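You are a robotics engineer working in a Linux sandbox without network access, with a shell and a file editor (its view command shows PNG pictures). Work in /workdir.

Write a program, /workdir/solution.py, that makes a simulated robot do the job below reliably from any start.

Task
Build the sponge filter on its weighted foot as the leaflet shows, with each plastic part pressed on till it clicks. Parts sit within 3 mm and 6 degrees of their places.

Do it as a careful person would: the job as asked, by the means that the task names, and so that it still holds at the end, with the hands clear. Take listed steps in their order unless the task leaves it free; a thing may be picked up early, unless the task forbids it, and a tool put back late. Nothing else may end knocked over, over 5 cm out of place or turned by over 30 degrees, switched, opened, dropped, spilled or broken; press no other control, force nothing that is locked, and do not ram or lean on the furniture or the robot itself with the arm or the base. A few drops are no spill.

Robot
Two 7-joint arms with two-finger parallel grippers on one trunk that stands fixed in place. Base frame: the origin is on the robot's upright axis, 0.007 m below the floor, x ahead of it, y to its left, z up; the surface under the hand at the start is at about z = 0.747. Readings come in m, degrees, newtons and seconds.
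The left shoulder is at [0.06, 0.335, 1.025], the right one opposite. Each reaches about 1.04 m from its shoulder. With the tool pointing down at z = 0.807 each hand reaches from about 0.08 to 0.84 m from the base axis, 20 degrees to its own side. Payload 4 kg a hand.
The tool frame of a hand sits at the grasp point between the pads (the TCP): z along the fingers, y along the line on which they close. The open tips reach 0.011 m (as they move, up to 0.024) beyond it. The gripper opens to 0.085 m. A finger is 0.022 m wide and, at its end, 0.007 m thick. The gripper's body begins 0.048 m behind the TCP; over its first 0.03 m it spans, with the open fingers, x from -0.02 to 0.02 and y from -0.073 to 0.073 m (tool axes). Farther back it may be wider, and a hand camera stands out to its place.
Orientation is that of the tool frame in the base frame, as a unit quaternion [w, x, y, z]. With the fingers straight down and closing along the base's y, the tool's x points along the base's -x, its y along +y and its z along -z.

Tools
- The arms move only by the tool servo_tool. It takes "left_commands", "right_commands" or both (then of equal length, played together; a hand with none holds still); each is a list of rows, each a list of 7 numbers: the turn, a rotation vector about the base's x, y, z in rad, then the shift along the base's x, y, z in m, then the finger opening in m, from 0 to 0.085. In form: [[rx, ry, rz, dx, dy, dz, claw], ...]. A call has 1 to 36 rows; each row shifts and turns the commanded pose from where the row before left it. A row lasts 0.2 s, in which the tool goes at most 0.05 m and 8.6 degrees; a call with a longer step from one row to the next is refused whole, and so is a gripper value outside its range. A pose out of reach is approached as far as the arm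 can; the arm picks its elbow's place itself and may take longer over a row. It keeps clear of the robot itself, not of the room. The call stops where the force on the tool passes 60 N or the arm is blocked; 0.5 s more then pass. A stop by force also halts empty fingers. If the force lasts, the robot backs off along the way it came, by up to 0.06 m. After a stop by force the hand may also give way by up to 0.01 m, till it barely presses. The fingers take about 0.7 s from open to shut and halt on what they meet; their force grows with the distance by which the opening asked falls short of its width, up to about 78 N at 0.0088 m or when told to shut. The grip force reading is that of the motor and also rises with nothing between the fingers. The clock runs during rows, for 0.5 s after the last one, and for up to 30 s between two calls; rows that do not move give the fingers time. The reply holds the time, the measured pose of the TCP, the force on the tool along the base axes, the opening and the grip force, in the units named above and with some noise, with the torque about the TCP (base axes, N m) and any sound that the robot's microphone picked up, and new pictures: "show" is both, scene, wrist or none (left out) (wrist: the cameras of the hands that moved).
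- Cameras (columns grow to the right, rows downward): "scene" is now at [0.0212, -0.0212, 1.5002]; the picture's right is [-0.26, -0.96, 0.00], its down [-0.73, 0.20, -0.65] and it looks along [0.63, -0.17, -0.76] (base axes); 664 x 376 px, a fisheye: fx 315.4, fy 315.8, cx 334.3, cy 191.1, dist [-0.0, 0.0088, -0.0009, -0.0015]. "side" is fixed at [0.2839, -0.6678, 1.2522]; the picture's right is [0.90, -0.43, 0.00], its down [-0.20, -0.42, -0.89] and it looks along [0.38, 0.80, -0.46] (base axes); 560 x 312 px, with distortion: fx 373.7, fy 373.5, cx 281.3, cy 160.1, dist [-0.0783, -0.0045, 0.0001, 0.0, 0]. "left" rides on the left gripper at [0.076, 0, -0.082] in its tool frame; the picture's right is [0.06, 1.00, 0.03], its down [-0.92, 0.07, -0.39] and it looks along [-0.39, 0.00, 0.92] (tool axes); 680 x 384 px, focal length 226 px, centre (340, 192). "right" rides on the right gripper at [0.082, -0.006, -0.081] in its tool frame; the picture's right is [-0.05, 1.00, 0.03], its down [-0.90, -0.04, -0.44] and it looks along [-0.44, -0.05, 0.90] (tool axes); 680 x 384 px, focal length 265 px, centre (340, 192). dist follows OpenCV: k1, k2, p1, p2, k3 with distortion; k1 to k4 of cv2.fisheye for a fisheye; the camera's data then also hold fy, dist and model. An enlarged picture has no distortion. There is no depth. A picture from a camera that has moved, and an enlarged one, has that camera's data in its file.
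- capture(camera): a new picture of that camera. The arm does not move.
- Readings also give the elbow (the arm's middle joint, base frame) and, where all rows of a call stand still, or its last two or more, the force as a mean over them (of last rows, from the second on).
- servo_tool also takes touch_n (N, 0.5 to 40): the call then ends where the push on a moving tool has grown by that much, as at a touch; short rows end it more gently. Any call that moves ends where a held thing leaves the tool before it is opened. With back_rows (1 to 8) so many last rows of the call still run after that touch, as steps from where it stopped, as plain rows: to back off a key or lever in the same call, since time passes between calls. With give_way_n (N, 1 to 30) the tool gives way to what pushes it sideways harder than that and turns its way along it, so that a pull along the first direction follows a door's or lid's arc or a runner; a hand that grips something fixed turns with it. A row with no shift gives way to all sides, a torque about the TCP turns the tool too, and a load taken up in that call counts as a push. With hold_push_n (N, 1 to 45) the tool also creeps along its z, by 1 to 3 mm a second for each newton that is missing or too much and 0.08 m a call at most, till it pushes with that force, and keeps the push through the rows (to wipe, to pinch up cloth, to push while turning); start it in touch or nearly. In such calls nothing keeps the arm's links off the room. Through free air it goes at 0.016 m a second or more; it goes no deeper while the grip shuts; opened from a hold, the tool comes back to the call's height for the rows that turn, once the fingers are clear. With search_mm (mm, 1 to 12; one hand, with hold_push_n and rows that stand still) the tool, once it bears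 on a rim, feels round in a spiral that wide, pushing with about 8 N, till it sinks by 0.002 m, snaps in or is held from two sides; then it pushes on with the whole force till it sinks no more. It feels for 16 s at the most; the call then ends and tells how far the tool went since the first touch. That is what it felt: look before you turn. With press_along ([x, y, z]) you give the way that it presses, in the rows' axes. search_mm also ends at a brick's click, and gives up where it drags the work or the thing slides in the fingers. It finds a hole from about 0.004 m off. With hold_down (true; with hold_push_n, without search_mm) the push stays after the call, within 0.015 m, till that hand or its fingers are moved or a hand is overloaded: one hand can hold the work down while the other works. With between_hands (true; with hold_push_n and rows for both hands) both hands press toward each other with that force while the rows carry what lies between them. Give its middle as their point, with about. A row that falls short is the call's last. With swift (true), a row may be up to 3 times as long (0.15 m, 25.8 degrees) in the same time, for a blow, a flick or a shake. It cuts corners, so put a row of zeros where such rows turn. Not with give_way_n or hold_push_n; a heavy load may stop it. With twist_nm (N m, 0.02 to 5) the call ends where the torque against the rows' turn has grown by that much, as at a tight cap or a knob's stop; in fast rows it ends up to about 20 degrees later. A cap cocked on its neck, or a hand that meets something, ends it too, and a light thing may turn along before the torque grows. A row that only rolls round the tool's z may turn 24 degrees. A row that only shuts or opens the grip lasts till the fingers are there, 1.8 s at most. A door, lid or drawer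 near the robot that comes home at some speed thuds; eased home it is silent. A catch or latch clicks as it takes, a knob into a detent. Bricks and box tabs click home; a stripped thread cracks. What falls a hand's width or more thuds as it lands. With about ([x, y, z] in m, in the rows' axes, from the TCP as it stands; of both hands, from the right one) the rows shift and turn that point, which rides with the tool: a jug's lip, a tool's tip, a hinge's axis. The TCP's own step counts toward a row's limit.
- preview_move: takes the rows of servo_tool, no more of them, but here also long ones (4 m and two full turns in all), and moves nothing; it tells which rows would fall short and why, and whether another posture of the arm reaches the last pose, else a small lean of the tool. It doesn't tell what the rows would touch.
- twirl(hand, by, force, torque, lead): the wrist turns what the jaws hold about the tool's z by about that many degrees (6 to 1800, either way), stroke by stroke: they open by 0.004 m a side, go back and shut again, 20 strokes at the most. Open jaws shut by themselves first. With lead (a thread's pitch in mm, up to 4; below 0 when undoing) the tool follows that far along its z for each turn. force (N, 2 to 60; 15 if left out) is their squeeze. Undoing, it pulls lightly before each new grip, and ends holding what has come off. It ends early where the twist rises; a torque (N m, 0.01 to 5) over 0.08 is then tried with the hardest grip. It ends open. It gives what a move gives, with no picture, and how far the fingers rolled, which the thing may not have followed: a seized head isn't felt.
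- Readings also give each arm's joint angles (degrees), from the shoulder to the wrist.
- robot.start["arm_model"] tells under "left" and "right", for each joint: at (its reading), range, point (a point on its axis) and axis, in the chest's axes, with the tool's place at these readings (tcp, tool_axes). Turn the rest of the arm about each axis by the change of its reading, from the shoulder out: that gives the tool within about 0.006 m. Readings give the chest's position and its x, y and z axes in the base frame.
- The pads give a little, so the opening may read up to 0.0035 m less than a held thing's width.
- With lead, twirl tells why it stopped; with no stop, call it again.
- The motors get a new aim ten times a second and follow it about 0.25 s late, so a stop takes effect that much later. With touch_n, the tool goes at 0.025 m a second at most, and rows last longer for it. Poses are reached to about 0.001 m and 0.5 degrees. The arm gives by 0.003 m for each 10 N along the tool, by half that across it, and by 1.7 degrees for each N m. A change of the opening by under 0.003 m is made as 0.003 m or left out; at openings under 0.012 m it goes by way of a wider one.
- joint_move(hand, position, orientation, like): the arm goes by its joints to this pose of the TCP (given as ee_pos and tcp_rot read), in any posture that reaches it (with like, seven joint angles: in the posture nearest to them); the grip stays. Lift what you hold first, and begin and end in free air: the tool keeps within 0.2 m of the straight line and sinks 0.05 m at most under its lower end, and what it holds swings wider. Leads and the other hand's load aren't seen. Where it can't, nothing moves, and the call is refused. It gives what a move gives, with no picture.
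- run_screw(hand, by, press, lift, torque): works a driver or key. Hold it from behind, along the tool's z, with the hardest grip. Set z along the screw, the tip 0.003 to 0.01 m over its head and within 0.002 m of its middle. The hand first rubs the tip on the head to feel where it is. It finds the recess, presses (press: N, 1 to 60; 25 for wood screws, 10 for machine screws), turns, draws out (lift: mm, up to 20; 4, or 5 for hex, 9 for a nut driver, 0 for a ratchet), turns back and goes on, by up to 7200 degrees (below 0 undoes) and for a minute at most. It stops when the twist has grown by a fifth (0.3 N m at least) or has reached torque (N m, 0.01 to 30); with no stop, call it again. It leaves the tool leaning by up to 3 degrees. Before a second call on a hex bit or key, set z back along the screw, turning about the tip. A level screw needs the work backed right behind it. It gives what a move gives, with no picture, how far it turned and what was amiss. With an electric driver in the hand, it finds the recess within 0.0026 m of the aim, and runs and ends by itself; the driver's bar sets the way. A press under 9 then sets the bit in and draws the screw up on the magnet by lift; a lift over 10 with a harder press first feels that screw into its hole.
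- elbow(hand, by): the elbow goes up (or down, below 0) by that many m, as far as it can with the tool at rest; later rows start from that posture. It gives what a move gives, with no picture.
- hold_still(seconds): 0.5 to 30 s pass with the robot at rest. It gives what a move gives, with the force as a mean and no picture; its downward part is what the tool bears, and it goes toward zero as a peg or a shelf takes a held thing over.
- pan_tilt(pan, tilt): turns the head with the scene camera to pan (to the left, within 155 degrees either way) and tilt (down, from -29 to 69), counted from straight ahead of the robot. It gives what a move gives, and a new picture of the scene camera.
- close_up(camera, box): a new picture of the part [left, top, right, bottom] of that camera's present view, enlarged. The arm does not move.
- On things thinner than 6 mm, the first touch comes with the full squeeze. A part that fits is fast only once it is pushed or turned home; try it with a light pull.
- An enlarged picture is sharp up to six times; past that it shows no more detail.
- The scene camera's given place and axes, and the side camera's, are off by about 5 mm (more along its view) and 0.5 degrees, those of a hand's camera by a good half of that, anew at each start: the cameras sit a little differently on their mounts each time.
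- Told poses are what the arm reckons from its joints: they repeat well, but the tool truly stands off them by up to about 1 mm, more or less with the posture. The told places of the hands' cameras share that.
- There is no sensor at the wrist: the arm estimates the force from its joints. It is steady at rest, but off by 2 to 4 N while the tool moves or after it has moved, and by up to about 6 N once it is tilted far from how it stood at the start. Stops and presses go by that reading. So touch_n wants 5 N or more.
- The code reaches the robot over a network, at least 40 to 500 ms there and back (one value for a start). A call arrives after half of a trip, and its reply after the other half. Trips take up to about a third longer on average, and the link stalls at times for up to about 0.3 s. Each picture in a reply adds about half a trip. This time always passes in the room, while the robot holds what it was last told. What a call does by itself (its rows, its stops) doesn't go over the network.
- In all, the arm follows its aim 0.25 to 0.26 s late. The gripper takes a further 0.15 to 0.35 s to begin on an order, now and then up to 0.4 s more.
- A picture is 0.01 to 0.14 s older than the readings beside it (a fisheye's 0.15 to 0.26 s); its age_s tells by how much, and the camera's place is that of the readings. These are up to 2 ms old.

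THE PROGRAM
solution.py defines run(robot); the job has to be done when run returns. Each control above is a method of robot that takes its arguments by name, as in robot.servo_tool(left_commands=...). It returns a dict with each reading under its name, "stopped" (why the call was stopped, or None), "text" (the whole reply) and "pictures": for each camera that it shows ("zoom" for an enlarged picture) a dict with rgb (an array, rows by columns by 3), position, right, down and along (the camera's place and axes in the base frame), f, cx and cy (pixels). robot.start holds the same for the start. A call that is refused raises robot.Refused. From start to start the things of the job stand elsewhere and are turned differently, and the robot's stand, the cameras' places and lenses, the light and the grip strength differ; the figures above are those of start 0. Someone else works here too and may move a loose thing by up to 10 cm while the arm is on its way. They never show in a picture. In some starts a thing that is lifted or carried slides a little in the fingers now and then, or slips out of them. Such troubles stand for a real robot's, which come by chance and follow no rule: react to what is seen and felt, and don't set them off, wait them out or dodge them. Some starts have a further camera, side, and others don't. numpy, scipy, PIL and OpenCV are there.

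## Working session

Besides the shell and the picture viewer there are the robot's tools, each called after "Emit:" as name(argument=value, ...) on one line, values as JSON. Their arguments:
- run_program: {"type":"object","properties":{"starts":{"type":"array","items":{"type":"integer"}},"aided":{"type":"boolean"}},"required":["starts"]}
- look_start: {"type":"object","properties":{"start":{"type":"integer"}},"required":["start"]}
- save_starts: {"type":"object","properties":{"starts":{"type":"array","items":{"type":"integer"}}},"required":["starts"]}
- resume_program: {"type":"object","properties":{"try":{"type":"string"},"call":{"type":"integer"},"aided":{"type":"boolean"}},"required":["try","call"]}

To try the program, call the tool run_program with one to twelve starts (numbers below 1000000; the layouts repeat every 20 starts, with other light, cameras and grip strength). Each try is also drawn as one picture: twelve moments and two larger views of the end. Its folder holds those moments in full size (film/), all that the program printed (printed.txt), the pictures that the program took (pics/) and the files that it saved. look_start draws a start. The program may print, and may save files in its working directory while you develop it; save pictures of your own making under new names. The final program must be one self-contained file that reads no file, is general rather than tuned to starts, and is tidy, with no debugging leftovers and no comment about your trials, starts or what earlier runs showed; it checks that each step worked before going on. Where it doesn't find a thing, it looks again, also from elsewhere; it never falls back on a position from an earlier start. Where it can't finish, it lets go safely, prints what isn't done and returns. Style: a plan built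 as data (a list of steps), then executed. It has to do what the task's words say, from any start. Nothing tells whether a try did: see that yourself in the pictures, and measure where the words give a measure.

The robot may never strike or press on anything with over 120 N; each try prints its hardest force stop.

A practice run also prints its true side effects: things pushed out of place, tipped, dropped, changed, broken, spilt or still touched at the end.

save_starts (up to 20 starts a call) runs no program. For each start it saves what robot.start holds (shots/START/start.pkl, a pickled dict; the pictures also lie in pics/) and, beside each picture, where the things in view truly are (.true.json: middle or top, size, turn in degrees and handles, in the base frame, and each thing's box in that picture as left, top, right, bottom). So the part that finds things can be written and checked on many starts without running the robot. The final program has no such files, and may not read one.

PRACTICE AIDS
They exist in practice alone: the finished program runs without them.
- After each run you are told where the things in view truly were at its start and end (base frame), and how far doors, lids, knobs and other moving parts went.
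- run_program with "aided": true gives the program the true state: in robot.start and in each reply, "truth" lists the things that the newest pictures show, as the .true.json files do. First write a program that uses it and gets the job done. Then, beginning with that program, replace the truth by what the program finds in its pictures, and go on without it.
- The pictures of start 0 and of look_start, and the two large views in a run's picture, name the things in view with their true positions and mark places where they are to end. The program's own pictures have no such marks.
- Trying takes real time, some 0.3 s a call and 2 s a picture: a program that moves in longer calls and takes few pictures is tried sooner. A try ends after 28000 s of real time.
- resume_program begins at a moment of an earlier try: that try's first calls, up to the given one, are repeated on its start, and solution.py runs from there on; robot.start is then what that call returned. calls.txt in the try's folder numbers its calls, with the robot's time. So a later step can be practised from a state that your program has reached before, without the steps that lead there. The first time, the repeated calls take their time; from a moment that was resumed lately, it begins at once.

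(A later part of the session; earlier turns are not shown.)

```bash
cd /workdir; dev/L 028_start20 ' pr | follow True| map | pegs | measured |calib|again 0.[5-9]' | sed -n '/GRASP/,$p' | head -50; dev/L 028_start30 ' pr | pegs |calib|again 0.[5-9]| jm ' | head -70
```

```text
 86.5 GRASP slotted core right cost 0.5 w 22/36 in tool [-58.9 -0. 40.3] pick tilt 65 roll -0 place tilt 65 hd 50 0.9s 6
 103.7 jm right [570. -248. 946.] [-17. 28. 0. 122. -91. 48. 142.] 
 107.6 jm right [483. -295. 813.] [-28. 34. -25. 126. -41. 9. 87.] 
 109.8 jm right [540. -287. 840.] [-34. 37. -38. 128. -17. -10. 60.] 
 112.0 jm right [599. -217. 946.] [-40. 40. -51. 131. 8. -30. 32.] 
 114.9 jm right [627. -187. 946.] [9. 33. -9. 133. -8. -51. 8.] 
 116.3 jm right [707. -187. 896.] [3. 45. -14. 119. -7. -49. 13.] 
 125.6 check gap 21.6 of 21.6 asked 16.6 F 36
 127.6 jm right [699. -85. 879.] [9. 48. -7. 114. 18. -47. -1.] 
 129.8 jm right [691. 16. 879.] [12. 51. -6. 102. 46. -41. -17.] 
 133.5 jm left [525. 520. 1144.] [-12. -6. 7. 124. 60. 5. -49.] 
 137.1 jm left [487. 303. 1050.] [-22. 0. 1. 127. 114. -42. -92.] 
 141.9 jm left [615. 166. 828.] [-14. 63. 0. 105. 83. -73. -13.] 
 145.9 jm left [588. 107. 828.] [6. 63. 1. 130. 33. -87. 7.] 
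 149.7 jm left [561. 47. 812.] [40. 67. -5. 130. -27. -92. -4.] 
 149.7 held 0.64 sup [75. 69.] d [-0.3 -0.3 -0.3] [-0.6 0.5 -0.] rel [-0.5 0.2 63.3] TRUE[-1. 0. 63.] 1  views 58/76 -61/34 -11/34 d009
 155.4 SETBACK the left hand finds no clear way
 161.5 jm left [588. 107. 828.] [10. 63. 6. 131. 33. -89. 3.] 
 164.6 jm left [615. 166. 828.] [-6. 63. 11. 105. 78. -82. -14.] 
 168.4 jm left [588. 106. 828.] [10. 63. 6. 131. 32. -89. 3.] 
 172.2 jm left [561. 47. 812.] [40. 67. -5. 130. -27. -92. -4.] 
 172.2 held 0.64 sup [76. 70.] d [0.4 0.9 0.6] [0.7 -0.4 0.] rel [-1. 0.1 61.9] TRUE[-1. 0. 62.] 1  views 57/75 -61/34 -11/34 d010
 178.3 SETBACK the left hand finds no clear way
 184.5 jm left [588. 106. 828.] [10. 63. 6. 131. 32. -90. 3.] 
 187.6 jm left [615. 166. 828.] [-6. 63. 11. 105. 78. -82. -14.] 
 191.4 jm left [588. 107. 828.] [10. 63. 6. 131. 32. -90. 3.] 
 195.2 jm left [561. 47. 812.] [40. 67. -5. 130. -27. -92. -4.] 
 195.2 held 0.67 sup [75. 73.] d [0.1 0.8 0.5] [0.5 -0.4 0.] rel [0.8 -0.1 62.9] TRUE[1. 0. 63.] 1  views 59/75 -61/34 -11/34 d011
 201.4 SETBACK the left hand finds no clear way
 207.4 jm left [588. 106. 828.] [10. 63. 6. 131. 32. -89. 3.] 
 210.6 jm left [615. 166. 828.] [-6. 63. 11. 105. 78. -82. -14.] 
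 214.4 jm left [588. 107. 829.] [10. 63. 6. 131. 32. -90. 3.] 
 218.2 jm left [561. 47. 812.] [40. 67. -5. 130. -27. -92. -4.] 
 218.2 held 0.66 sup [76. 72.] d [-0.5 0.9 1.] [0.6 -0.3 -0.] rel [0.1 -0.6 62.2] TRUE[0. 0. 62.] 1  views 59/75 -61/34 -11/34 d012
 224.3 SETBACK the left hand finds no clear way
 229.7 jm right [699. -87. 877.] [14. 49. 0. 114. 20. -51. -6.] 
 231.6 jm right [707. -188. 853.] [13. 52. 0. 120. -2. -59. 0.] 
 244.2 jm left [581. 140. 828.] [-2. 62. 6. 125. 55. -83. 3.] 
 251.8 jm left [560. 11. 812.] [50. 65. -10. 116. -55. -83. 5.] 
 251.8 INSPECT NONE 0.13 sup [16.] d [-0.5 0.6 0.2] [0.1 -0.2 -0.] rel [-0.7 3.5 21.2] TRUE[22. -209. 9.] 0  views -46/34 4/34 d013
 257.0 jm left [633. 135. 947.] [24. 26. 3. 118. -25. -15. -1.] 
 261.2 jm left [360. 440. 1050.] [-2. -13. 14. 120. 5. 52. -6.] 
 267.4 jm right [360. -440. 1050.] [-2. -13. 14. 120. 5. 52. -6.] 
 278.7 jm right [645. -195. 1037.] [16. 16. 3. 113. -40. 1. 16.] OFF 11
 282.3 jm right [643. -140. 878.] [35. 44. -7. 106. -84. -51. 38.] 
 284.4 jm right [642. -140. 928.] [34. 39. -8. 104. -91. -50. 48.] 
 287.7 jm right [671. -192. 856.] [10. 38. -3. 106. -90. -2. 91.] OFF 8
 290.9 jm right [654. -248. 928.] [-14. 37. 0. 107. -89. 46. 135.] 
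 292.2 jm right [654. -248. 878.] [-14. 43. 0. 109. -96. 47. 145.] 
 292.2 GRASP slotted core left cost 0.3 w 22/36 in tool [-64.7 -0. 30.2] pick tilt 75 roll 0 place tilt 75 hd -50 1.3s 17
#### 028_start30
 32.4 map foot:.79/.52 spon:1.10/.96 spon:1.01/.51 ring:.62/.27 core:1.16/.56 cap:.92/.37 spou:.68/.49 tube:.85/.41 ston:.41/.37 inle:.69/.30 boar:.98/.96 boar:.97/.45 5.2s d001
 56.1 measured weighted foot 0.38 NONE 0.2s d002
 74.1 measured weighted foot 0.10 NONE 0.2s d003
 124.0 SETBACK the weighted foot is not to be found
 152.5 map foot:.80/.53 spon:1.10/.94 spon:1.01/.38 ring:.61/.30 core:1.16/.56 cap:.92/.38 spou:.67/.51 tube:.85/.42 ston:.41/.38 inle:.68/.32 boar:.98/.96 boar:.97/.44 4.0s d004
 174.6 measured weighted foot 0.46 err[-2. -1.2 3.2] tilt 1.9/0 0.2s d005
 181.7 ===== slotted core
 181.7 follow True [691.6 -52.1 746.2] 0.0s 
 181.7 map spon:1.09/.91 spon:1.07/.50 ring:.62/.30 core:1.13/.55 cap:.91/.43 spou:.68/.48 tube:.85/.40 ston:.42/.37 inle:.70/.47 boar:1.02/1.00 boar:.99/.47 3.9s d006
 204.1 measured slotted core 0.60 err[0.5 -0.3 -1.1] tilt 0.0/0 0.7s d007
 204.1 measured board 0.71 err[-1. -0.8 -0.3] tilt 0.0/0 0.9s d008
 204.1 measured sponge cap 0.71 err[-0.4 0.6 -0.4] tilt 0.1/0 0.7s 
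 204.1 measured air inlet 0.60 err[0.4 1.9 2.9] tilt 73.2/90 2.0s 
 204.1 measured lift tube 0.65 err[1.5 1. -2.2] tilt 89.5/90 1.1s 
 204.1 GRASP slotted core left cost 0.3 w 22/36 in tool [-66.6 -0. 27.7] pick tilt 75 roll 0 place tilt 75 hd -45 2.0s 9
 234.7 check gap 21.6 of 21.6 asked 16.6 F 20
 246.9 follow True [691.6 -52.1 746.2] 0.0s 
 258.9 follow False [691.6 -52.1 746.2] 0.3s d012_follow
 258.9 SETBACK the filter is not where it was
 273.8 follow True [691.6 -52.1 746.2] 0.0s 
 285.8 follow False [691.6 -52.1 746.2] 0.3s d013_follow
 285.8 SETBACK the filter is not where it was
 300.4 follow True [691.6 -52.1 746.2] 0.0s 
 312.6 follow False [691.6 -52.1 746.2] 0.3s d014_follow
 312.6 SETBACK the filter is not where it was
 326.8 follow True [691.6 -52.1 746.2] 0.0s 
 338.6 follow False [691.6 -52.1 746.2] 0.3s d015_follow
 338.6 SETBACK the filter is not where it was
 378.1 follow True [691.6 -52.1 746.2] 0.0s 
 385.6 follow True [691.6 -52.1 746.2] 0.0s 
 392.3 follow True [691.6 -52.1 746.2] 0.0s 
 392.3 INSPECT NONE 0.16 sup [17.] d [2.3 1.3 -0.2] [0.6 -1.6 -0.] rel [-2.1 3.8 16.7] TRUE[-45. -303. 9.] 0  views 44/40 -4/31 d016
 401.9 follow True [691.6 -52.1 746.2] 0.0s 
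 401.9 map spon:1.10/.91 spon:1.07/.35 ring:.62/.32 core:1.12/.55 cap:.91/.43 spou:.69/.49 tube:.86/.41 ston:.43/.37 inle:.69/.33 boar:1.02/.98 boar:.98/.45 4.2s d017
 423.9 measured slotted core 0.67 err[0.1 -0.1 -0.5] tilt 0.1/0 0.7s d018
 423.9 measured board 0.70 err[-1. -0.7 -0.3] tilt 0.0/0 0.9s d019
 423.9 measured sponge cap 0.72 err[-0.4 0.5 -0.2] tilt 0.1/0 0.7s 
 423.9 measured air inlet 0.59 err[-0.9 0.2 -1.1] tilt 90.9/90 2.0s 
 423.9 measured lift tube 0.64 err[1.5 0.9 -2.1] tilt 89.2/90 1.0s 
 423.9 GRASP slotted core right cost 0.7 w 22/36 in tool [-64.3 -0. 39.8] pick tilt 65 roll 0 place tilt 65 hd 50 2.8s 20
 444.8 check gap 21.6 of 21.6 asked 16.6 F 21
 456.5 follow True [691.6 -52.1 746.2] 0.0s 
 456.5 SETBACK the left hand finds no clear way
 461.0 follow True [691.6 -52.1 746.2] 0.0s 
 461.0 SETBACK the left hand finds no clear way
 465.4 follow True [691.6 -52.1 746.2] 0.0s 
 465.4 SETBACK the left hand finds no clear way
 469.9 follow True [691.6 -52.1 746.2] 0.0s 
 469.9 SETBACK the left hand finds no clear way
 487.5 follow True [691.6 -52.1 746.2] 0.0s 
 487.5 follow True [691.6 -52.1 746.2] 0.0s 
 495.5 follow True [691.6 -52.1 746.2] 0.0s 
 495.5 INSPECT NONE 0.15 sup [17.] d [-0.7 0.6 0.4] [0.3 0.6 0.1] rel [-3.2 1.4 21.9] TRUE[-45. -303. 9.] 0  views -52/35 -2/35 d023
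 516.9 follow True [691.6 -52.1 746.2] 0.0s 
 516.9 map spon:1.09/.92 spon:1.08/.50 ring:.62/.31 core:1.11/.55 cap:.91/.42 spou:.70/.48 tube:.85/.40 ston:.43/.36 inle:.68/.33 boar:1.02/.98 boar:.98/.45 4.4s d024
 539.1 measured slotted core 0.50 err[1.9 0.1 -4.9] tilt 0.8/0 0.6s d025
 539.1 measured board 0.72 err[-1.3 -0.4 -0.3] tilt 0.0/0 0.8s d026
 539.1 measured sponge cap 0.68 err[-0.5 0.6 -0.1] tilt 0.1/0 0.6s 
 539.1 measured air inlet 0.63 err[-1. 0.3 -0.4] tilt 90.7/90 1.8s 
 539.1 measured lift tube 0.67 err[1.1 0.5 -1.2] tilt 89.9/90 0.4s 
 539.1 GRASP slotted core right cost 0.6 w 22/36 in tool [-57.1 -0. 36.4] pick tilt 64 roll -0 place tilt 65 hd 45 2.0s 27
 559.0 check gap 22.0 of 21.6 asked 16.6 F 22
 569.7 follow True [691.6 -52.1 746.2] 0.0s 
 569.7 SETBACK the left hand finds no clear way
 569.7 CRASH limit
 569.7 END real 652 cpu 95
```

```bash
cd /workdir; dev/L 028_start26 ' follow True| map | pegs | measured |calib' | sed -n '/TURN OVER/,$p' | head -40; tail -qn1 runs/028_*/log.txt
```

```text
1258.0 TURN OVER
1262.3 jm right [657. -523. 996.] [-17. 23. 7. 114. 43. -16. -9.] 
1266.6 jm right [625. -310. 904.] [-30. 59. 0. 109. 82. -83. -12.] 
1266.6 GRASP lift tube left cost 1.7 w 20/34 in tool [-21.7 0. 3.1] pick tilt 80 roll -0 place tilt 100 hd -50 0.9s 80
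1271.5 jm left [577. 275. 930.] [7. 19. 0. 122. 20. 2. 0.] 
1274.9 jm left [360. 440. 1050.] [-2. -13. 14. 120. 5. 52. -6.] 
1280.3 jm right [674. -264. 971.] [-19. 52. 7. 89. 93. -83. -38.] 
1282.4 jm right [722. -217. 971.] [-11. 60. 12. 60. 102. -91. -58.] 
1295.3 jm left [740. 264. 1072.] [12. 23. 7. 99. 26. 4. 72.] 
1300.0 jm left [721. -200. 970.] [28. 58. 0. 79. 47. -45. 149.] 
1300.0 again 0.72 [-0.5 -1.1 1.] err[-0.6 0.7 0.8] tilt 179.3/179 d081
1304.3 again 0.73 [0.6 -0.7 0.9] err[-0. -0. 1.6] tilt 179.3/179 d082
1308.0 pr [-0.1 0. -0.1] [0. 0. 0.] [-2.1 -1.9 0.7] 0.0296 85.7
1308.8 pr [-0.2 0. -0.1] [0.1 -0.1 0.] [-2.8 -2.1 3.3] 0.0296 85.9
1309.6 pr [-0.1 0.1 -0.1] [-0. 0.1 0.2] [-2.1 -1.7 7.4] 0.0296 86.0
1310.4 pr [-0.5 0. -0.3] [0.1 -0.2 0.1] [-1.8 -0.9 10.8] 0.0296 85.7
1311.2 pr [-0.4 0. -0.3] [0.1 -0. 0.2] [-2.3 -0.9 14.8] 0.0296 85.4
1312.0 pr [-0.5 -0.1 -0.3] [0.1 -0.1 0.] [-1.1 0.4 19.1] 0.0296 85.9
1312.8 pr [-0.4 0. -0.3] [0.1 -0. 0.2] [-2.5 -0.4 22.4] 0.0296 85.7
1313.7 pr [-0.5 0. -0.3] [0.1 0. 0.1] [-2. -0.8 27.3] 0.0296 85.6
1314.5 pr [-0.4 0. -0.4] [0.2 0.1 0.1] [-3.1 -1.4 31.] 0.0296 86.3
1315.3 pr [-0.5 0. -0.4] [0.1 0.1 -0.] [-2.1 -0.4 34.2] 0.0296 85.5
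1317.5 pr [-0.4 -0.1 -0.4] [0.2 0.2 0.] [-1.5 -0.4 34.1] 0.0296 85.9
1322.6 ! servo_tool stopped in row 20 (left hand): the arm was blocked; the comm heard None
1322.6 pr [0.2 0.9 0.] [-0.2 0.4 0.1] [-0.8 -1. 0.8] 0.0296 85.8
1324.8 pr [-0.5 0.2 -0.5] [0.2 0. -0.1] [-0.8 -0.6 -0.1] 0.0296 85.2
1326.0 pr [-0.5 0.2 -0.5] [0.2 0. -0.1] [-0.7 -0.6 -0.1] 0.0296 85.9
1326.0 pressed 0.4 of 6.0
1330.8 SETBACK the lift tube does not come off
1333.5 TURN OVER
1338.4 jm right [625. -310. 904.] [-27. 60. 6. 109. 80. -88. -12.] 
1338.4 GRASP lift tube left cost 1.8 w 20/34 in tool [-23.6 0. 8.7] pick tilt 80 roll 0 place tilt 100 hd -45 0.9s 83
1344.2 jm left [740. 301. 1077.] [5. 22. 2. 98. 27. 6. 70.] 
1348.5 jm left [360. 440. 1050.] [-19. -12. 1. 120. 0. 52. 0.] 
1350.3 SETBACK there is no room for the hand at the filter
1352.8 TURN OVER
1354.0 jm right [625. -310. 904.] [-27. 60. 6. 109. 80. -88. -12.] 
1354.0 GRASP lift tube left cost 1.8 w 20/34 in tool [-23.6 0. 8.7] pick tilt 80 roll 0 place tilt 100 hd -45 0.9s 84
1356.5 jm left [360. 440. 1050.] [-19. -12. 1. 120. 0. 52. 0.] 
1356.5 SETBACK there is no room for the hand at the filter
 507.7 END real 638 cpu 115
1874.1 END real 2233 cpu 265
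1199.4 END real 1430 cpu 183
1449.4 END real 1710 cpu 204
1387.6 END real 1662 cpu 176
1377.8 END real 1613 cpu 201
2146.3 END real 2429 cpu 301
 569.7 END real 652 cpu 95
2212.6 END real 2478 cpu 250
1783.8 END real 2180 cpu 246
```

```bash
cd /workdir && wc -l dev/src/*.py && cat dev/src/60_robot.py
```

```text
  218 dev/src/10_geometry.py
  269 dev/src/20_vision.py
  123 dev/src/30_things.py
  210 dev/src/40_finding.py
  141 dev/src/50_scene.py
  456 dev/src/60_robot.py
  107 dev/src/70_grasping.py
  196 dev/src/80_surveying.py
  290 dev/src/90_building.py
 2010 total
# ---------------------------------------------------------------- the robot

WIDE_OPEN = 0.085
ELBOW_ROOM = 0.8
JOINT_STIFFNESS = np.array([620, 620, 2800, 2800, 500, 500, 500])
LEAD_LIMIT = 0.033


class Refusal(Setback):
    """The robot did not take a call."""


class Link:
    """Passes calls on to the robot, keeps its latest readings and counts the clicks that it hears."""

    def __init__(self, robot):
        self.robot, self.readings, self.clicks = robot, dict(robot.start), 0

    def call(self, name, **arguments):
        try:
            reply = getattr(self.robot, name)(**{key: np.asarray(value).tolist() for key, value in arguments.items()})
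        except self.robot.Refused as refusal:
            raise Refusal(f"{name} was refused: {refusal}") from None
        self.readings.update(reply)
        self.clicks += any(sound in str(reply.get("heard")) for sound in ("snap", "click"))
        return reply


def camera_pose(shot):
    return Pose(Rotation.from_matrix(np.c_[shot["right"], shot["down"], shot["along"]]).as_matrix(), shot["position"])


class View:
    """What a camera sees from where it stands: its whole picture, and close-ups that match it in colour."""

    def __init__(self, link, camera, correction, bare, **traits):
        self.link, self.camera, self.correction, self.traits = link, camera, correction, traits
        self.whole = whole = self.picture(link.call("capture", camera=camera)["pictures"][camera])
        table = whole.project(bare[whole.shows(bare)])
        whole.image /= commonest_colour(whole.sample(table if len(table) > 20 else self.spread(whole)))

    @staticmethod
    def spread(picture):
        return grid(*(np.arange(10, side - 10, 12) for side in picture.size))

    def picture(self, shot):
        return Picture(np.float32(shot["rgb"]) / 150, self.correction @ camera_pose(shot), shot["f"],
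                       np.array([shot["cx"], shot["cy"]]) - 0.5,
                       fisheye=shot["dist"] if shot.get("model") == "fisheye" else None, **self.traits)

    def close_up(self, points):
        """An enlarged picture that takes in these points."""
        whole = self.whole
        pixels = whole.project(points).clip(0, whole.size)
        middle, half = (pixels.max(0) + pixels.min(0)) / 2, np.maximum(np.ptp(pixels, axis=0) / 2, 32)
        if whole.fisheye is None:
            half = (half / whole.size).max() * whole.size
        middle = middle.clip(half, whole.size - half)
        box = np.round(np.r_[middle - half, middle + half]).astype(int)
        picture = self.picture(self.link.call("close_up", camera=self.camera, box=box)["pictures"]["zoom"])
        pixels = self.spread(picture)
        same = whole.sample(whole.project(picture.camera.p + picture.ray(pixels)))
        picture.image *= np.median((same + 1e-3) / (picture.sample(pixels) + 1e-3), 0)
        return picture

    def around(self, point, radius):
        return self.close_up(point + circle(radius, 0, 8) @ self.whole.camera.R.T)


class Arm:
    """The kinematics of an arm with a ball shoulder, an elbow and a ball wrist."""

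    SWIVELS = np.arange(-60, 61, 5.0)

    def __init__(self, model, chest):
        self.axes, self.points, self.at = (np.array(model[key]) for key in ("axis", "point", "at"))
        self.chest, self.tool = chest, Pose(np.transpose(model["tool_axes"]), model["tcp"])
        self.low, self.high = np.transpose(model["range"])
        points, axes, stretched = self.stance(np.zeros(7))
        self.signs, self.shoulder, self.flange = np.round(axes.sum(1)), points[1], np.round(stretched.R)
        self.upper_arm, self.forearm, self.hand = np.diff([*points[1::2, 2], stretched.p[2]])

    def stance(self, joints):
        """A point and the axis of each joint, and the tool's pose."""
        link, points, axes = self.chest, [], []
        for axis, point, angle in zip(unit(self.axes), self.points, joints - self.at):
            points.append(link @ point)
            axes.append(link.R @ axis)
            link = link @ Pose().turned(turn(axis, angle), point)
        return np.array(points), np.array(axes), link @ self.tool

    def jacobian(self, joints):
        points, axes, tool = self.stance(joints)
        return np.c_[axes, np.cross(axes, tool.p - points)].T

    def give(self, joints, lever):
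        """How far the aim has to lead the tool for each newton that it presses down at this offset from the TCP."""
        jacobian = self.jacobian(joints)
        return jacobian / JOINT_STIFFNESS @ jacobian.T @ np.r_[np.cross(lever, -Z), -Z]

    def rough_posture(self, pose, near=0, within=np.inf):
        """The strain and the joint angles of the easiest posture for this pose; out of reach the strain is infinite."""
        wrist = pose.p - self.hand * pose.z
        span, line = np.linalg.norm(wrist - self.shoulder), unit(wrist - self.shoulder)
        upper, fore = self.upper_arm, self.forearm
        if not 0.265 < span < upper + fore - 0.012 or (wrist[0] < 0.25 and abs(wrist[1]) < 0.3):
            return np.inf, None
        rise = np.arccos((upper ** 2 + span ** 2 - fore ** 2) / (2 * upper * span))
        bend = np.arccos((span ** 2 - upper ** 2 - fore ** 2) / (2 * upper * fore))
        aside, swivels = unit(np.cross(Z, line)), np.radians(self.SWIVELS)[:, None]
        out = np.cross(line, aside) * np.cos(swivels) + aside * np.sin(swivels)
        along, hinge = line * np.cos(rise) + out * np.sin(rise), np.cross(out, line)
        shoulders = np.stack([np.cross(hinge, along), hinge, along], 2)
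        wrists = np.swapaxes(shoulders @ turn(Y, np.degrees(bend)), 1, 2) @ pose.R @ self.flange.T

        def ball(R, sign):
            return np.c_[np.arctan2(sign * R[:, 1, 2], sign * R[:, 0, 2]), sign * np.arccos(R[:, 2, 2].clip(-1, 1)),
                         np.arctan2(sign * R[:, 2, 1], -sign * R[:, 2, 0])]

        joints = self.signs * np.degrees(np.vstack([np.c_[ball(shoulders, a), 0 * swivels + bend, ball(wrists, b)]
                                                    for a in (1, -1) for b in (1, -1)]))
        leeway = np.minimum(joints - self.low, self.high - joints)
        strain = ((np.tile(self.SWIVELS, 4) / 40) ** 2 + ((joints[:, :6:2] / 120) ** 2).sum(1)
                  + ((25 - leeway).clip(0) ** 2).sum(1) / 150 + (1 - abs(joints[:, 5]) / 20).clip(0) ** 2)
        strain += (((joints - near) / within) ** 2).sum(1) + max(2 - np.degrees(bend) / 25, 0) ** 2
        strain[leeway.min(1) < 6] = np.inf
        return strain.min(), joints[strain.argmin()]

    def strain(self, *poses):
        return max(self.rough_posture(pose)[0] for pose in poses)

    def posture(self, pose, near, within=170):
        """Joint angles that reach the pose exactly, best within so many degrees of those near; or None."""
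        strain, joints = self.rough_posture(pose, near, within)
        if strain == np.inf:
            return None
        for _ in range(3):
            miss = self.stance(joints)[2].way_to(pose)
            joints = joints + np.degrees(np.linalg.lstsq(self.jacobian(joints), miss, rcond=0.01)[0])
        return joints


def finger_reach(opening):
    """How far the finger tips stand beyond the TCP."""
    return np.sqrt(0.05715 ** 2 - (opening / 2 - 0.0051) ** 2) - 0.03204


@cache
def gripper(gap):
    """The shapes of the fingers, of the rest of the hand and of the whole hand at this opening in mm."""
    half, tip = gap / 2, finger_reach(gap * MM) / MM

    def pairs(*boxes):
        return [Block((-x, side * (half + inner), tip - back), (x, side * (half + outer), tip - front))
                for x, inner, outer, back, front in boxes for side in (-1, 1)]

    fingers = pairs((11, 0, 7, 37.5, 0), (8, 7, 10, 20, 4), (8, 7, 14, 39, 18))
    body = pairs((19.5, 1, 15, 72, 39), (13.5, 3, 31, 57, 39), (13.5, 15, max(31, 62 - half), 75, 55)) + [
        Block((low, -y, back), (high, y, front)) for low, high, y, back, front in (
            (-20, 20, max(half + 31, 62), -95, -48), (-38, 38, 43, -160, -70), (-46, 46, 46, -310, -150), (-53, -38, 18, -125, -88),
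            (68, 95, 20, -105, -78), (38, 68, 15, -115, -95), (46, 95, 45, -170, -150))]
    return Shape(*fingers, grain=4 * MM), Shape(*body, grain=12 * MM), Shape(*fingers, *body, grain=25 * MM)


def open_pads():
    """The pads of the wide open gripper, with the edges that its own camera sees."""
    blocks = []
    for side in (-1, 1):
        face, seam, back = side * np.array([42.65, 44.2, 49.25])
        lines = [((x, y, -26.5), (x, y, 4)) for x, y in ((11, face), (11, seam), (11, back), (-11, face))]
        lines += [((11, face, -26.5), (11, back, -26.5)), ((11, face, -26.5), (-11, face, -26.5)),
                  ((4, face, 11), (-4, face, 11))]
        blocks.append(Block((-11, face, -26.5), (11, back, 11), lines))
    return Shape(*blocks)


@dataclass
class Load:
    """A held part with its pose in the tool's frame. It was taken from this opening; the source is where it was."""

    part: Thing
    pose: Pose
    width: float
    opening: float
    source: Pose


class Hand:
    def __init__(self, link, scene, side):
        self.link, self.scene, self.side = link, scene, side
        self.outward = 1 if side == "left" else -1
        start = link.readings
        self.arm = Arm(start["arm_model"][side], Pose(np.transpose(start["chest axes"]), start["chest position"]))
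        self.mount = self.pose.inverse @ camera_pose(start["pictures"][side])
        self.rest = Pose(pointing(20 * self.outward, 20), (0.36, 0.44 * self.outward, 1.05))
        self.camera_error, self.opening = Pose(), WIDE_OPEN
        self.load = self.other = None

    def reading(self, name):
        return np.array(self.link.readings[f"{self.side}_{name}"])

    @property
    def pose(self):
        return Pose(Rotation.from_quat(np.roll(self.reading("tcp_rot"), -1)).as_matrix(), self.reading("ee_pos"))

    @property
    def joints(self):
        return self.reading("joint angles")

    @property
    def shape(self):
        return gripper(round(self.reading("finger_gap") / MM))[2]

    # seeing

    def screens(self):
        return tuple((hand.shape, hand.pose) for hand in (self, self.other))

    def view(self, doubt):
        correction = self.pose @ self.camera_error.inverse @ self.pose.inverse
        return View(self.link, self.side, correction, self.scene.bare, screens=self.screens(), doubt=doubt)

    def calibrate(self):
        """Find how the camera truly sits, from how it sees the open pads."""
        self.travel(Pose(pointing(0, 55), (0.52, 0.3 * self.outward, 1.08)))
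        self.camera_error = Pose()
        pads, tool, view = open_pads(), self.pose, self.view(0.01 * MM)
        pictures = [replace(view.around(tool @ (0.004, y, -0.008), 0.02), screens=()) for y in (-0.046, 0.046)]
        middle = tool @ pads.middle
        ray = unit(middle - view.whole.camera.p)
        offsets = offsets_within((0.011, 0.011), 0.4 * MM) @ [tool.y, unit(np.cross(ray, tool.y))]
        hits = [search(pads, pictures, middle + depth * ray, [tool.R], offsets, pixel=0.4 * MM)[0]
                for depth in spaced(-0.021, 0.021, 1.5 * MM)]

        def best(poses, span):
            fits = [refine([Fit(pads, pose, 5 * MM, 1)], pictures, span)[0] for pose in poses]
            return max(fits, key=attrgetter("support")).pose

        rough = best([pose for _, pose in sorted(hits, key=first)[-5:]], 1.5 * MM)
        self.camera_error = tool.inverse @ best([rough.shifted(k * MM * rough.z) for k in range(-4, 5)], 0.7 * MM)

    def look_at(self, point, heading, dip, distance=0.22, unlike=None, apart=28, keep_off=()):
        """Bring the camera to see the point about along this heading and dip, so many degrees apart from the eye unlike."""
        self.grip(WIDE_OPEN)
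        relief, others = self.scene.relief(), KDTree(np.vstack([self.other.cloud(self.other.joints), *keep_off]))
        stations = []
        for swing, steeper, farther in grid(np.arange(-70, 71, 10), np.arange(-10, 31, 10), (0, 0.03, 0.06, 0.1, 0.16)):
            R = pointing(heading + swing, 110 - dip - steeper)
            eye = point - R @ unit(self.mount.z - 0.08 * self.mount.y) * (distance + farther)
            pose = Pose(R, eye - R @ self.mount.p)
            if unlike is None or angle_between(eye - point, unlike - point) > apart:
                cost = (swing / 20) ** 2 + (steeper / 15) ** 2 + (farther / 0.07) ** 2 + 0.5 * self.arm.strain(pose)
                stations.append((cost, pose))
        for cost, pose in sorted(stations, key=first):
            if cost < np.inf and self.room(self.arm.posture(pose, self.joints), relief, others) > 0:
                return self.travel(pose)
        raise Setback("there is no room to look from")

    def check_load(self):
        """Make sure that the part is still held. A soft one is seen rather than felt, unless the fingers shut on it."""
        load, opening = self.load, self.opening
        if not load.part.soft:
            held = self.reading("finger_gap") > (load.width + opening) / 2
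        elif not (held := colour_share(load.part, self.pose @ load.pose, [self.view(MM).whole]) > 0.2):
            self.grip(0)
            held = self.reading("finger_gap") > 3 * MM
            self.grip(opening)
        if not held:
            self.load = None
            raise Setback(f"the {load.part.name} is not in the fingers")

    # going through free air

    def points(self):
        """Points of the hand and of its load, in the tool's frame."""
        load = [self.load.pose @ thinned(self.load.part.shape.skin, 151)] if self.load else []
        return np.vstack([self.shape.skin, *load])

    def cloud(self, joints):
        """Points of the arm, the hand and its load in this posture."""
        pivots, _, tool = self.arm.stance(joints)
        bones = np.vstack([spaced(pivots[k], pivots[k + 2], 0.05) for k in (1, 3)])
        return np.vstack([tool @ self.points(), *(bones + 0.05 * out for out in (X, Y, Z, -X, -Y, -Z))])

    def room(self, joints, relief, others):
        """What is left, beyond a safe distance, to the things on the table, to the other arm and to the sides."""
        cloud = self.cloud(joints)
        apart = others.query(cloud, distance_upper_bound=0.07)[0].min()
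        aside = abs(cloud[:, 1] - (self.scene.foot or Pose()).p[1]).max()
        return min(relief.clearance(cloud, 0 * Z, 18)[0] - 0.012, apart - 0.035, ELBOW_ROOM - aside)

    def raised(self, pose):
        """The pose lifted into free air."""
        clearance = self.scene.relief().clearance(self.points() @ pose.R.T, pose.p, 22)[0]
        return pose.shifted(max(0.03, 0.02 - clearance) * Z)

    def routes(self, goal):
        """Lists of (pose, joints) that lead to the goal, the most direct first."""
        arm, start, now = self.arm, self.pose, self.joints
        for within in (170, 40):
            last = arm.posture(goal, now, within)
            if last is None:
                return
            yield [(goal, last)]
            for rise, back in grid((0, 0.05, 0.1, 0.17, 0.25), (0, 0.08)):
                top = max(start.p[2], goal.p[2]) + rise
                a, b = (end.shifted((top - end.p[2]) * Z - back * X) for end in (start, goal))
                up, middle, over, rest = ((pose, arm.posture(pose, near, 60)) for pose, near in (
                    (a, now), (a.halfway_to(b), (now + last) / 2), (b, last), (self.rest, 0)))
                for stations in ([middle], [up], [over], [up, over], [up, middle, over], [up, rest, over])[:5 + (rise > 0.15)]:
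                    if all(joints is not None for _, joints in stations):
                        yield [*stations, (goal, last)]

    def is_clear(self, route, relief, others):
        """Whether there is room all along the route, and the more of it the farther it is from its ends."""
        postures = [self.joints, *(joints for _, joints in route)]
        ends = np.array([self.pose.p, route[-1][0].p])
        tight = np.minimum(0, [self.room(postures[end], relief, others) for end in (0, -1)]) - 2 * MM
        for a, b in zip(postures, postures[1:]):
            way = spaced(a, b, 3)
            track = np.array([self.arm.stance(joints)[2].p for joints in way])
            bulge = KDTree(spaced(track[0], track[-1], 0.02)).query(track)[0].max()
            needs = (tight + np.linalg.norm(level_part(track[:, None] - ends), axis=2) / 4).min(1).clip(max=0.025)
            if bulge > 0.3 or any(self.room(joints, relief, others) < need for joints, need in zip(way, needs)):
                return False
        return True

    def travel(self, goal):
        """Go by the joints, over stations if the direct way isn't clear. The other hand makes way if need be."""
        if self.is_at(goal):
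            return
        relief, others = self.scene.relief(), KDTree(self.other.cloud(self.other.joints))
        for route in self.routes(goal):
            if self.is_clear(route, relief, others):
                for pose, joints in route:
                    self.swing(pose, joints)
                return
        if self.other.load or self.other.is_at(self.other.rest) or goal is self.rest:
            raise Setback(f"the {self.side} hand finds no clear way")
        self.other.park()
        self.travel(goal)

    def swing(self, pose, joints, halvings=3):
        """Turn all joints evenly to this posture; an arc that is too wide for one move is made in halves."""
        def move():
            return self.link.call("joint_move", hand=self.side, position=pose.p, like=joints,
                                  orientation=np.roll(Rotation.from_matrix(pose.R).as_quat(), 1))

        halfway = (self.joints + joints) / 2
        middle = self.arm.stance(halfway)[2]
        sag = middle.p - (self.pose.p + pose.p) / 2
        if np.linalg.norm(sag) < 0.15 and sag[2] > -0.035:
            with suppress(Refusal):
                stopped = self.carry(move)
                if not self.is_at(pose):
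                    raise Setback(f"the {self.side} arm fell short: {stopped}")
                return
        if not halvings:
            raise Setback(f"the {self.side} arm does not go that way")
        self.swing(middle, halfway, halvings - 1)
        self.swing(pose, joints, halvings - 1)

    def carry(self, move):
        """Make the move; where it stops for a load that seems lost but is still there, go on. Tells why it stopped."""
        for _ in range(12):
            stopped = move()["stopped"]
            if "left the tool" not in str(stopped):
                break
            if self.load:
                self.check_load()
        return stopped

    def is_at(self, pose, within=5 * MM):
        return np.linalg.norm(self.pose.way_to(pose) * (0.05, 0.05, 0.05, 1, 1, 1)) < within

    def park(self):
        self.travel(self.rest)
        if not self.load:
            self.grip(WIDE_OPEN)

    # short straight moves

    def servo(self, rows, **options):
        commands = {f"{self.side}_commands": [[*row, self.opening] for row in rows]}
        return self.link.call("servo_tool", **commands, **options)

    def grip(self, opening):
        if opening != self.opening:
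            self.opening = opening
            self.servo(np.zeros((2, 6)))

    def glide(self, pose, stride=0.015, **options):
        def move():
            way = self.pose.way_to(pose)
            count = min(36, 1 + int(max(np.linalg.norm(way[:3]) / 0.09, np.linalg.norm(way[3:]) / stride)))
            return self.servo([way / count] * count, **options)

        return self.carry(move)

    def feel_down_to(self, pose):
        """Go down till the pose is reached or something is in the way. Tells whether it was reached."""
        for _ in range(5):
            before = self.pose.p[2]
            if not self.glide(pose, 5 * MM, touch_n=8) or before - self.pose.p[2] < 2 * MM:
                break
        return self.is_at(pose, 3.5 * MM)

    def press(self, point, depth, force, clench=False, meanwhile=None):
        """Go straight down by this depth at most, bearing on the point, till a click or this force; then ease off.

        The arm is springy, so under load its aim is led on in such a way that the tool stays on its line. A lead
        over the limit lasts for one call only: that call goes all the way, unless something is to be done meanwhile.
        Tells how far the tool went.
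        """
        start, clicks, tare = self.pose, self.link.clicks, self.reading("contact_force")[2]
        give = self.arm.give(self.joints, point - start.p)
        aim, gone, drift = np.zeros((3, 6))
        for _ in range(60):
            sunk, borne = -gone[5], max((aim[5] - gone[5]) / give[5], 0)
            felt = self.reading("contact_force")[2] - tare
            if self.link.clicks > clicks or sunk > depth - 0.3 * MM or max(felt, 0.6 * borne) > force:
                break
            if clench and borne > 7:
                self.grip(0)
            if np.linalg.norm((give * (borne + 4) - drift)[3:]) > LEAD_LIMIT:
                if meanwhile:
                    break
                wanted = give * force * np.clip(borne / max(felt, 1), 0.75, 1.1) - drift
            elif borne > 3:
                wanted = give * (borne + 4) - drift
            else:
                stride = min(np.clip(min(sunk, depth - sunk) / 3, 2.5 * MM, 0.015), depth - sunk + 0.3 * MM)
                wanted = np.r_[-drift[:5], give[5] * borne - stride]
            wanted[5] -= sunk
            count = 1 + int(abs(aim[5] - wanted[5]) / (8 * MM))
            stopped = self.servo([(wanted - aim) / count] * count)["stopped"]
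            gone = start.way_to(self.pose)
            aim = gone if stopped else wanted
            drift[:5] += 0.4 * gone[:5]
            if stopped and "left the tool" not in stopped:
                break
        if meanwhile:
            meanwhile()
            if self.reading("contact_force")[2] - tare < felt / 2:
                aim = gone
        self.servo([(gone - aim) / 3] * 3)
        return -gone[5]

    def pull_off(self):
        """Pull the held part straight up till it comes off its seat. If it doesn't, let go of it."""
        height = self.pose.p[2]
        self.grip(0)
        self.servo(np.zeros((20, 6)), hold_push_n=45, press_along=Z)
        if self.pose.p[2] < height + 0.02 or self.reading("finger_gap") < self.load.width / 2:
            self.grip(self.load.opening)
            self.load = None
```

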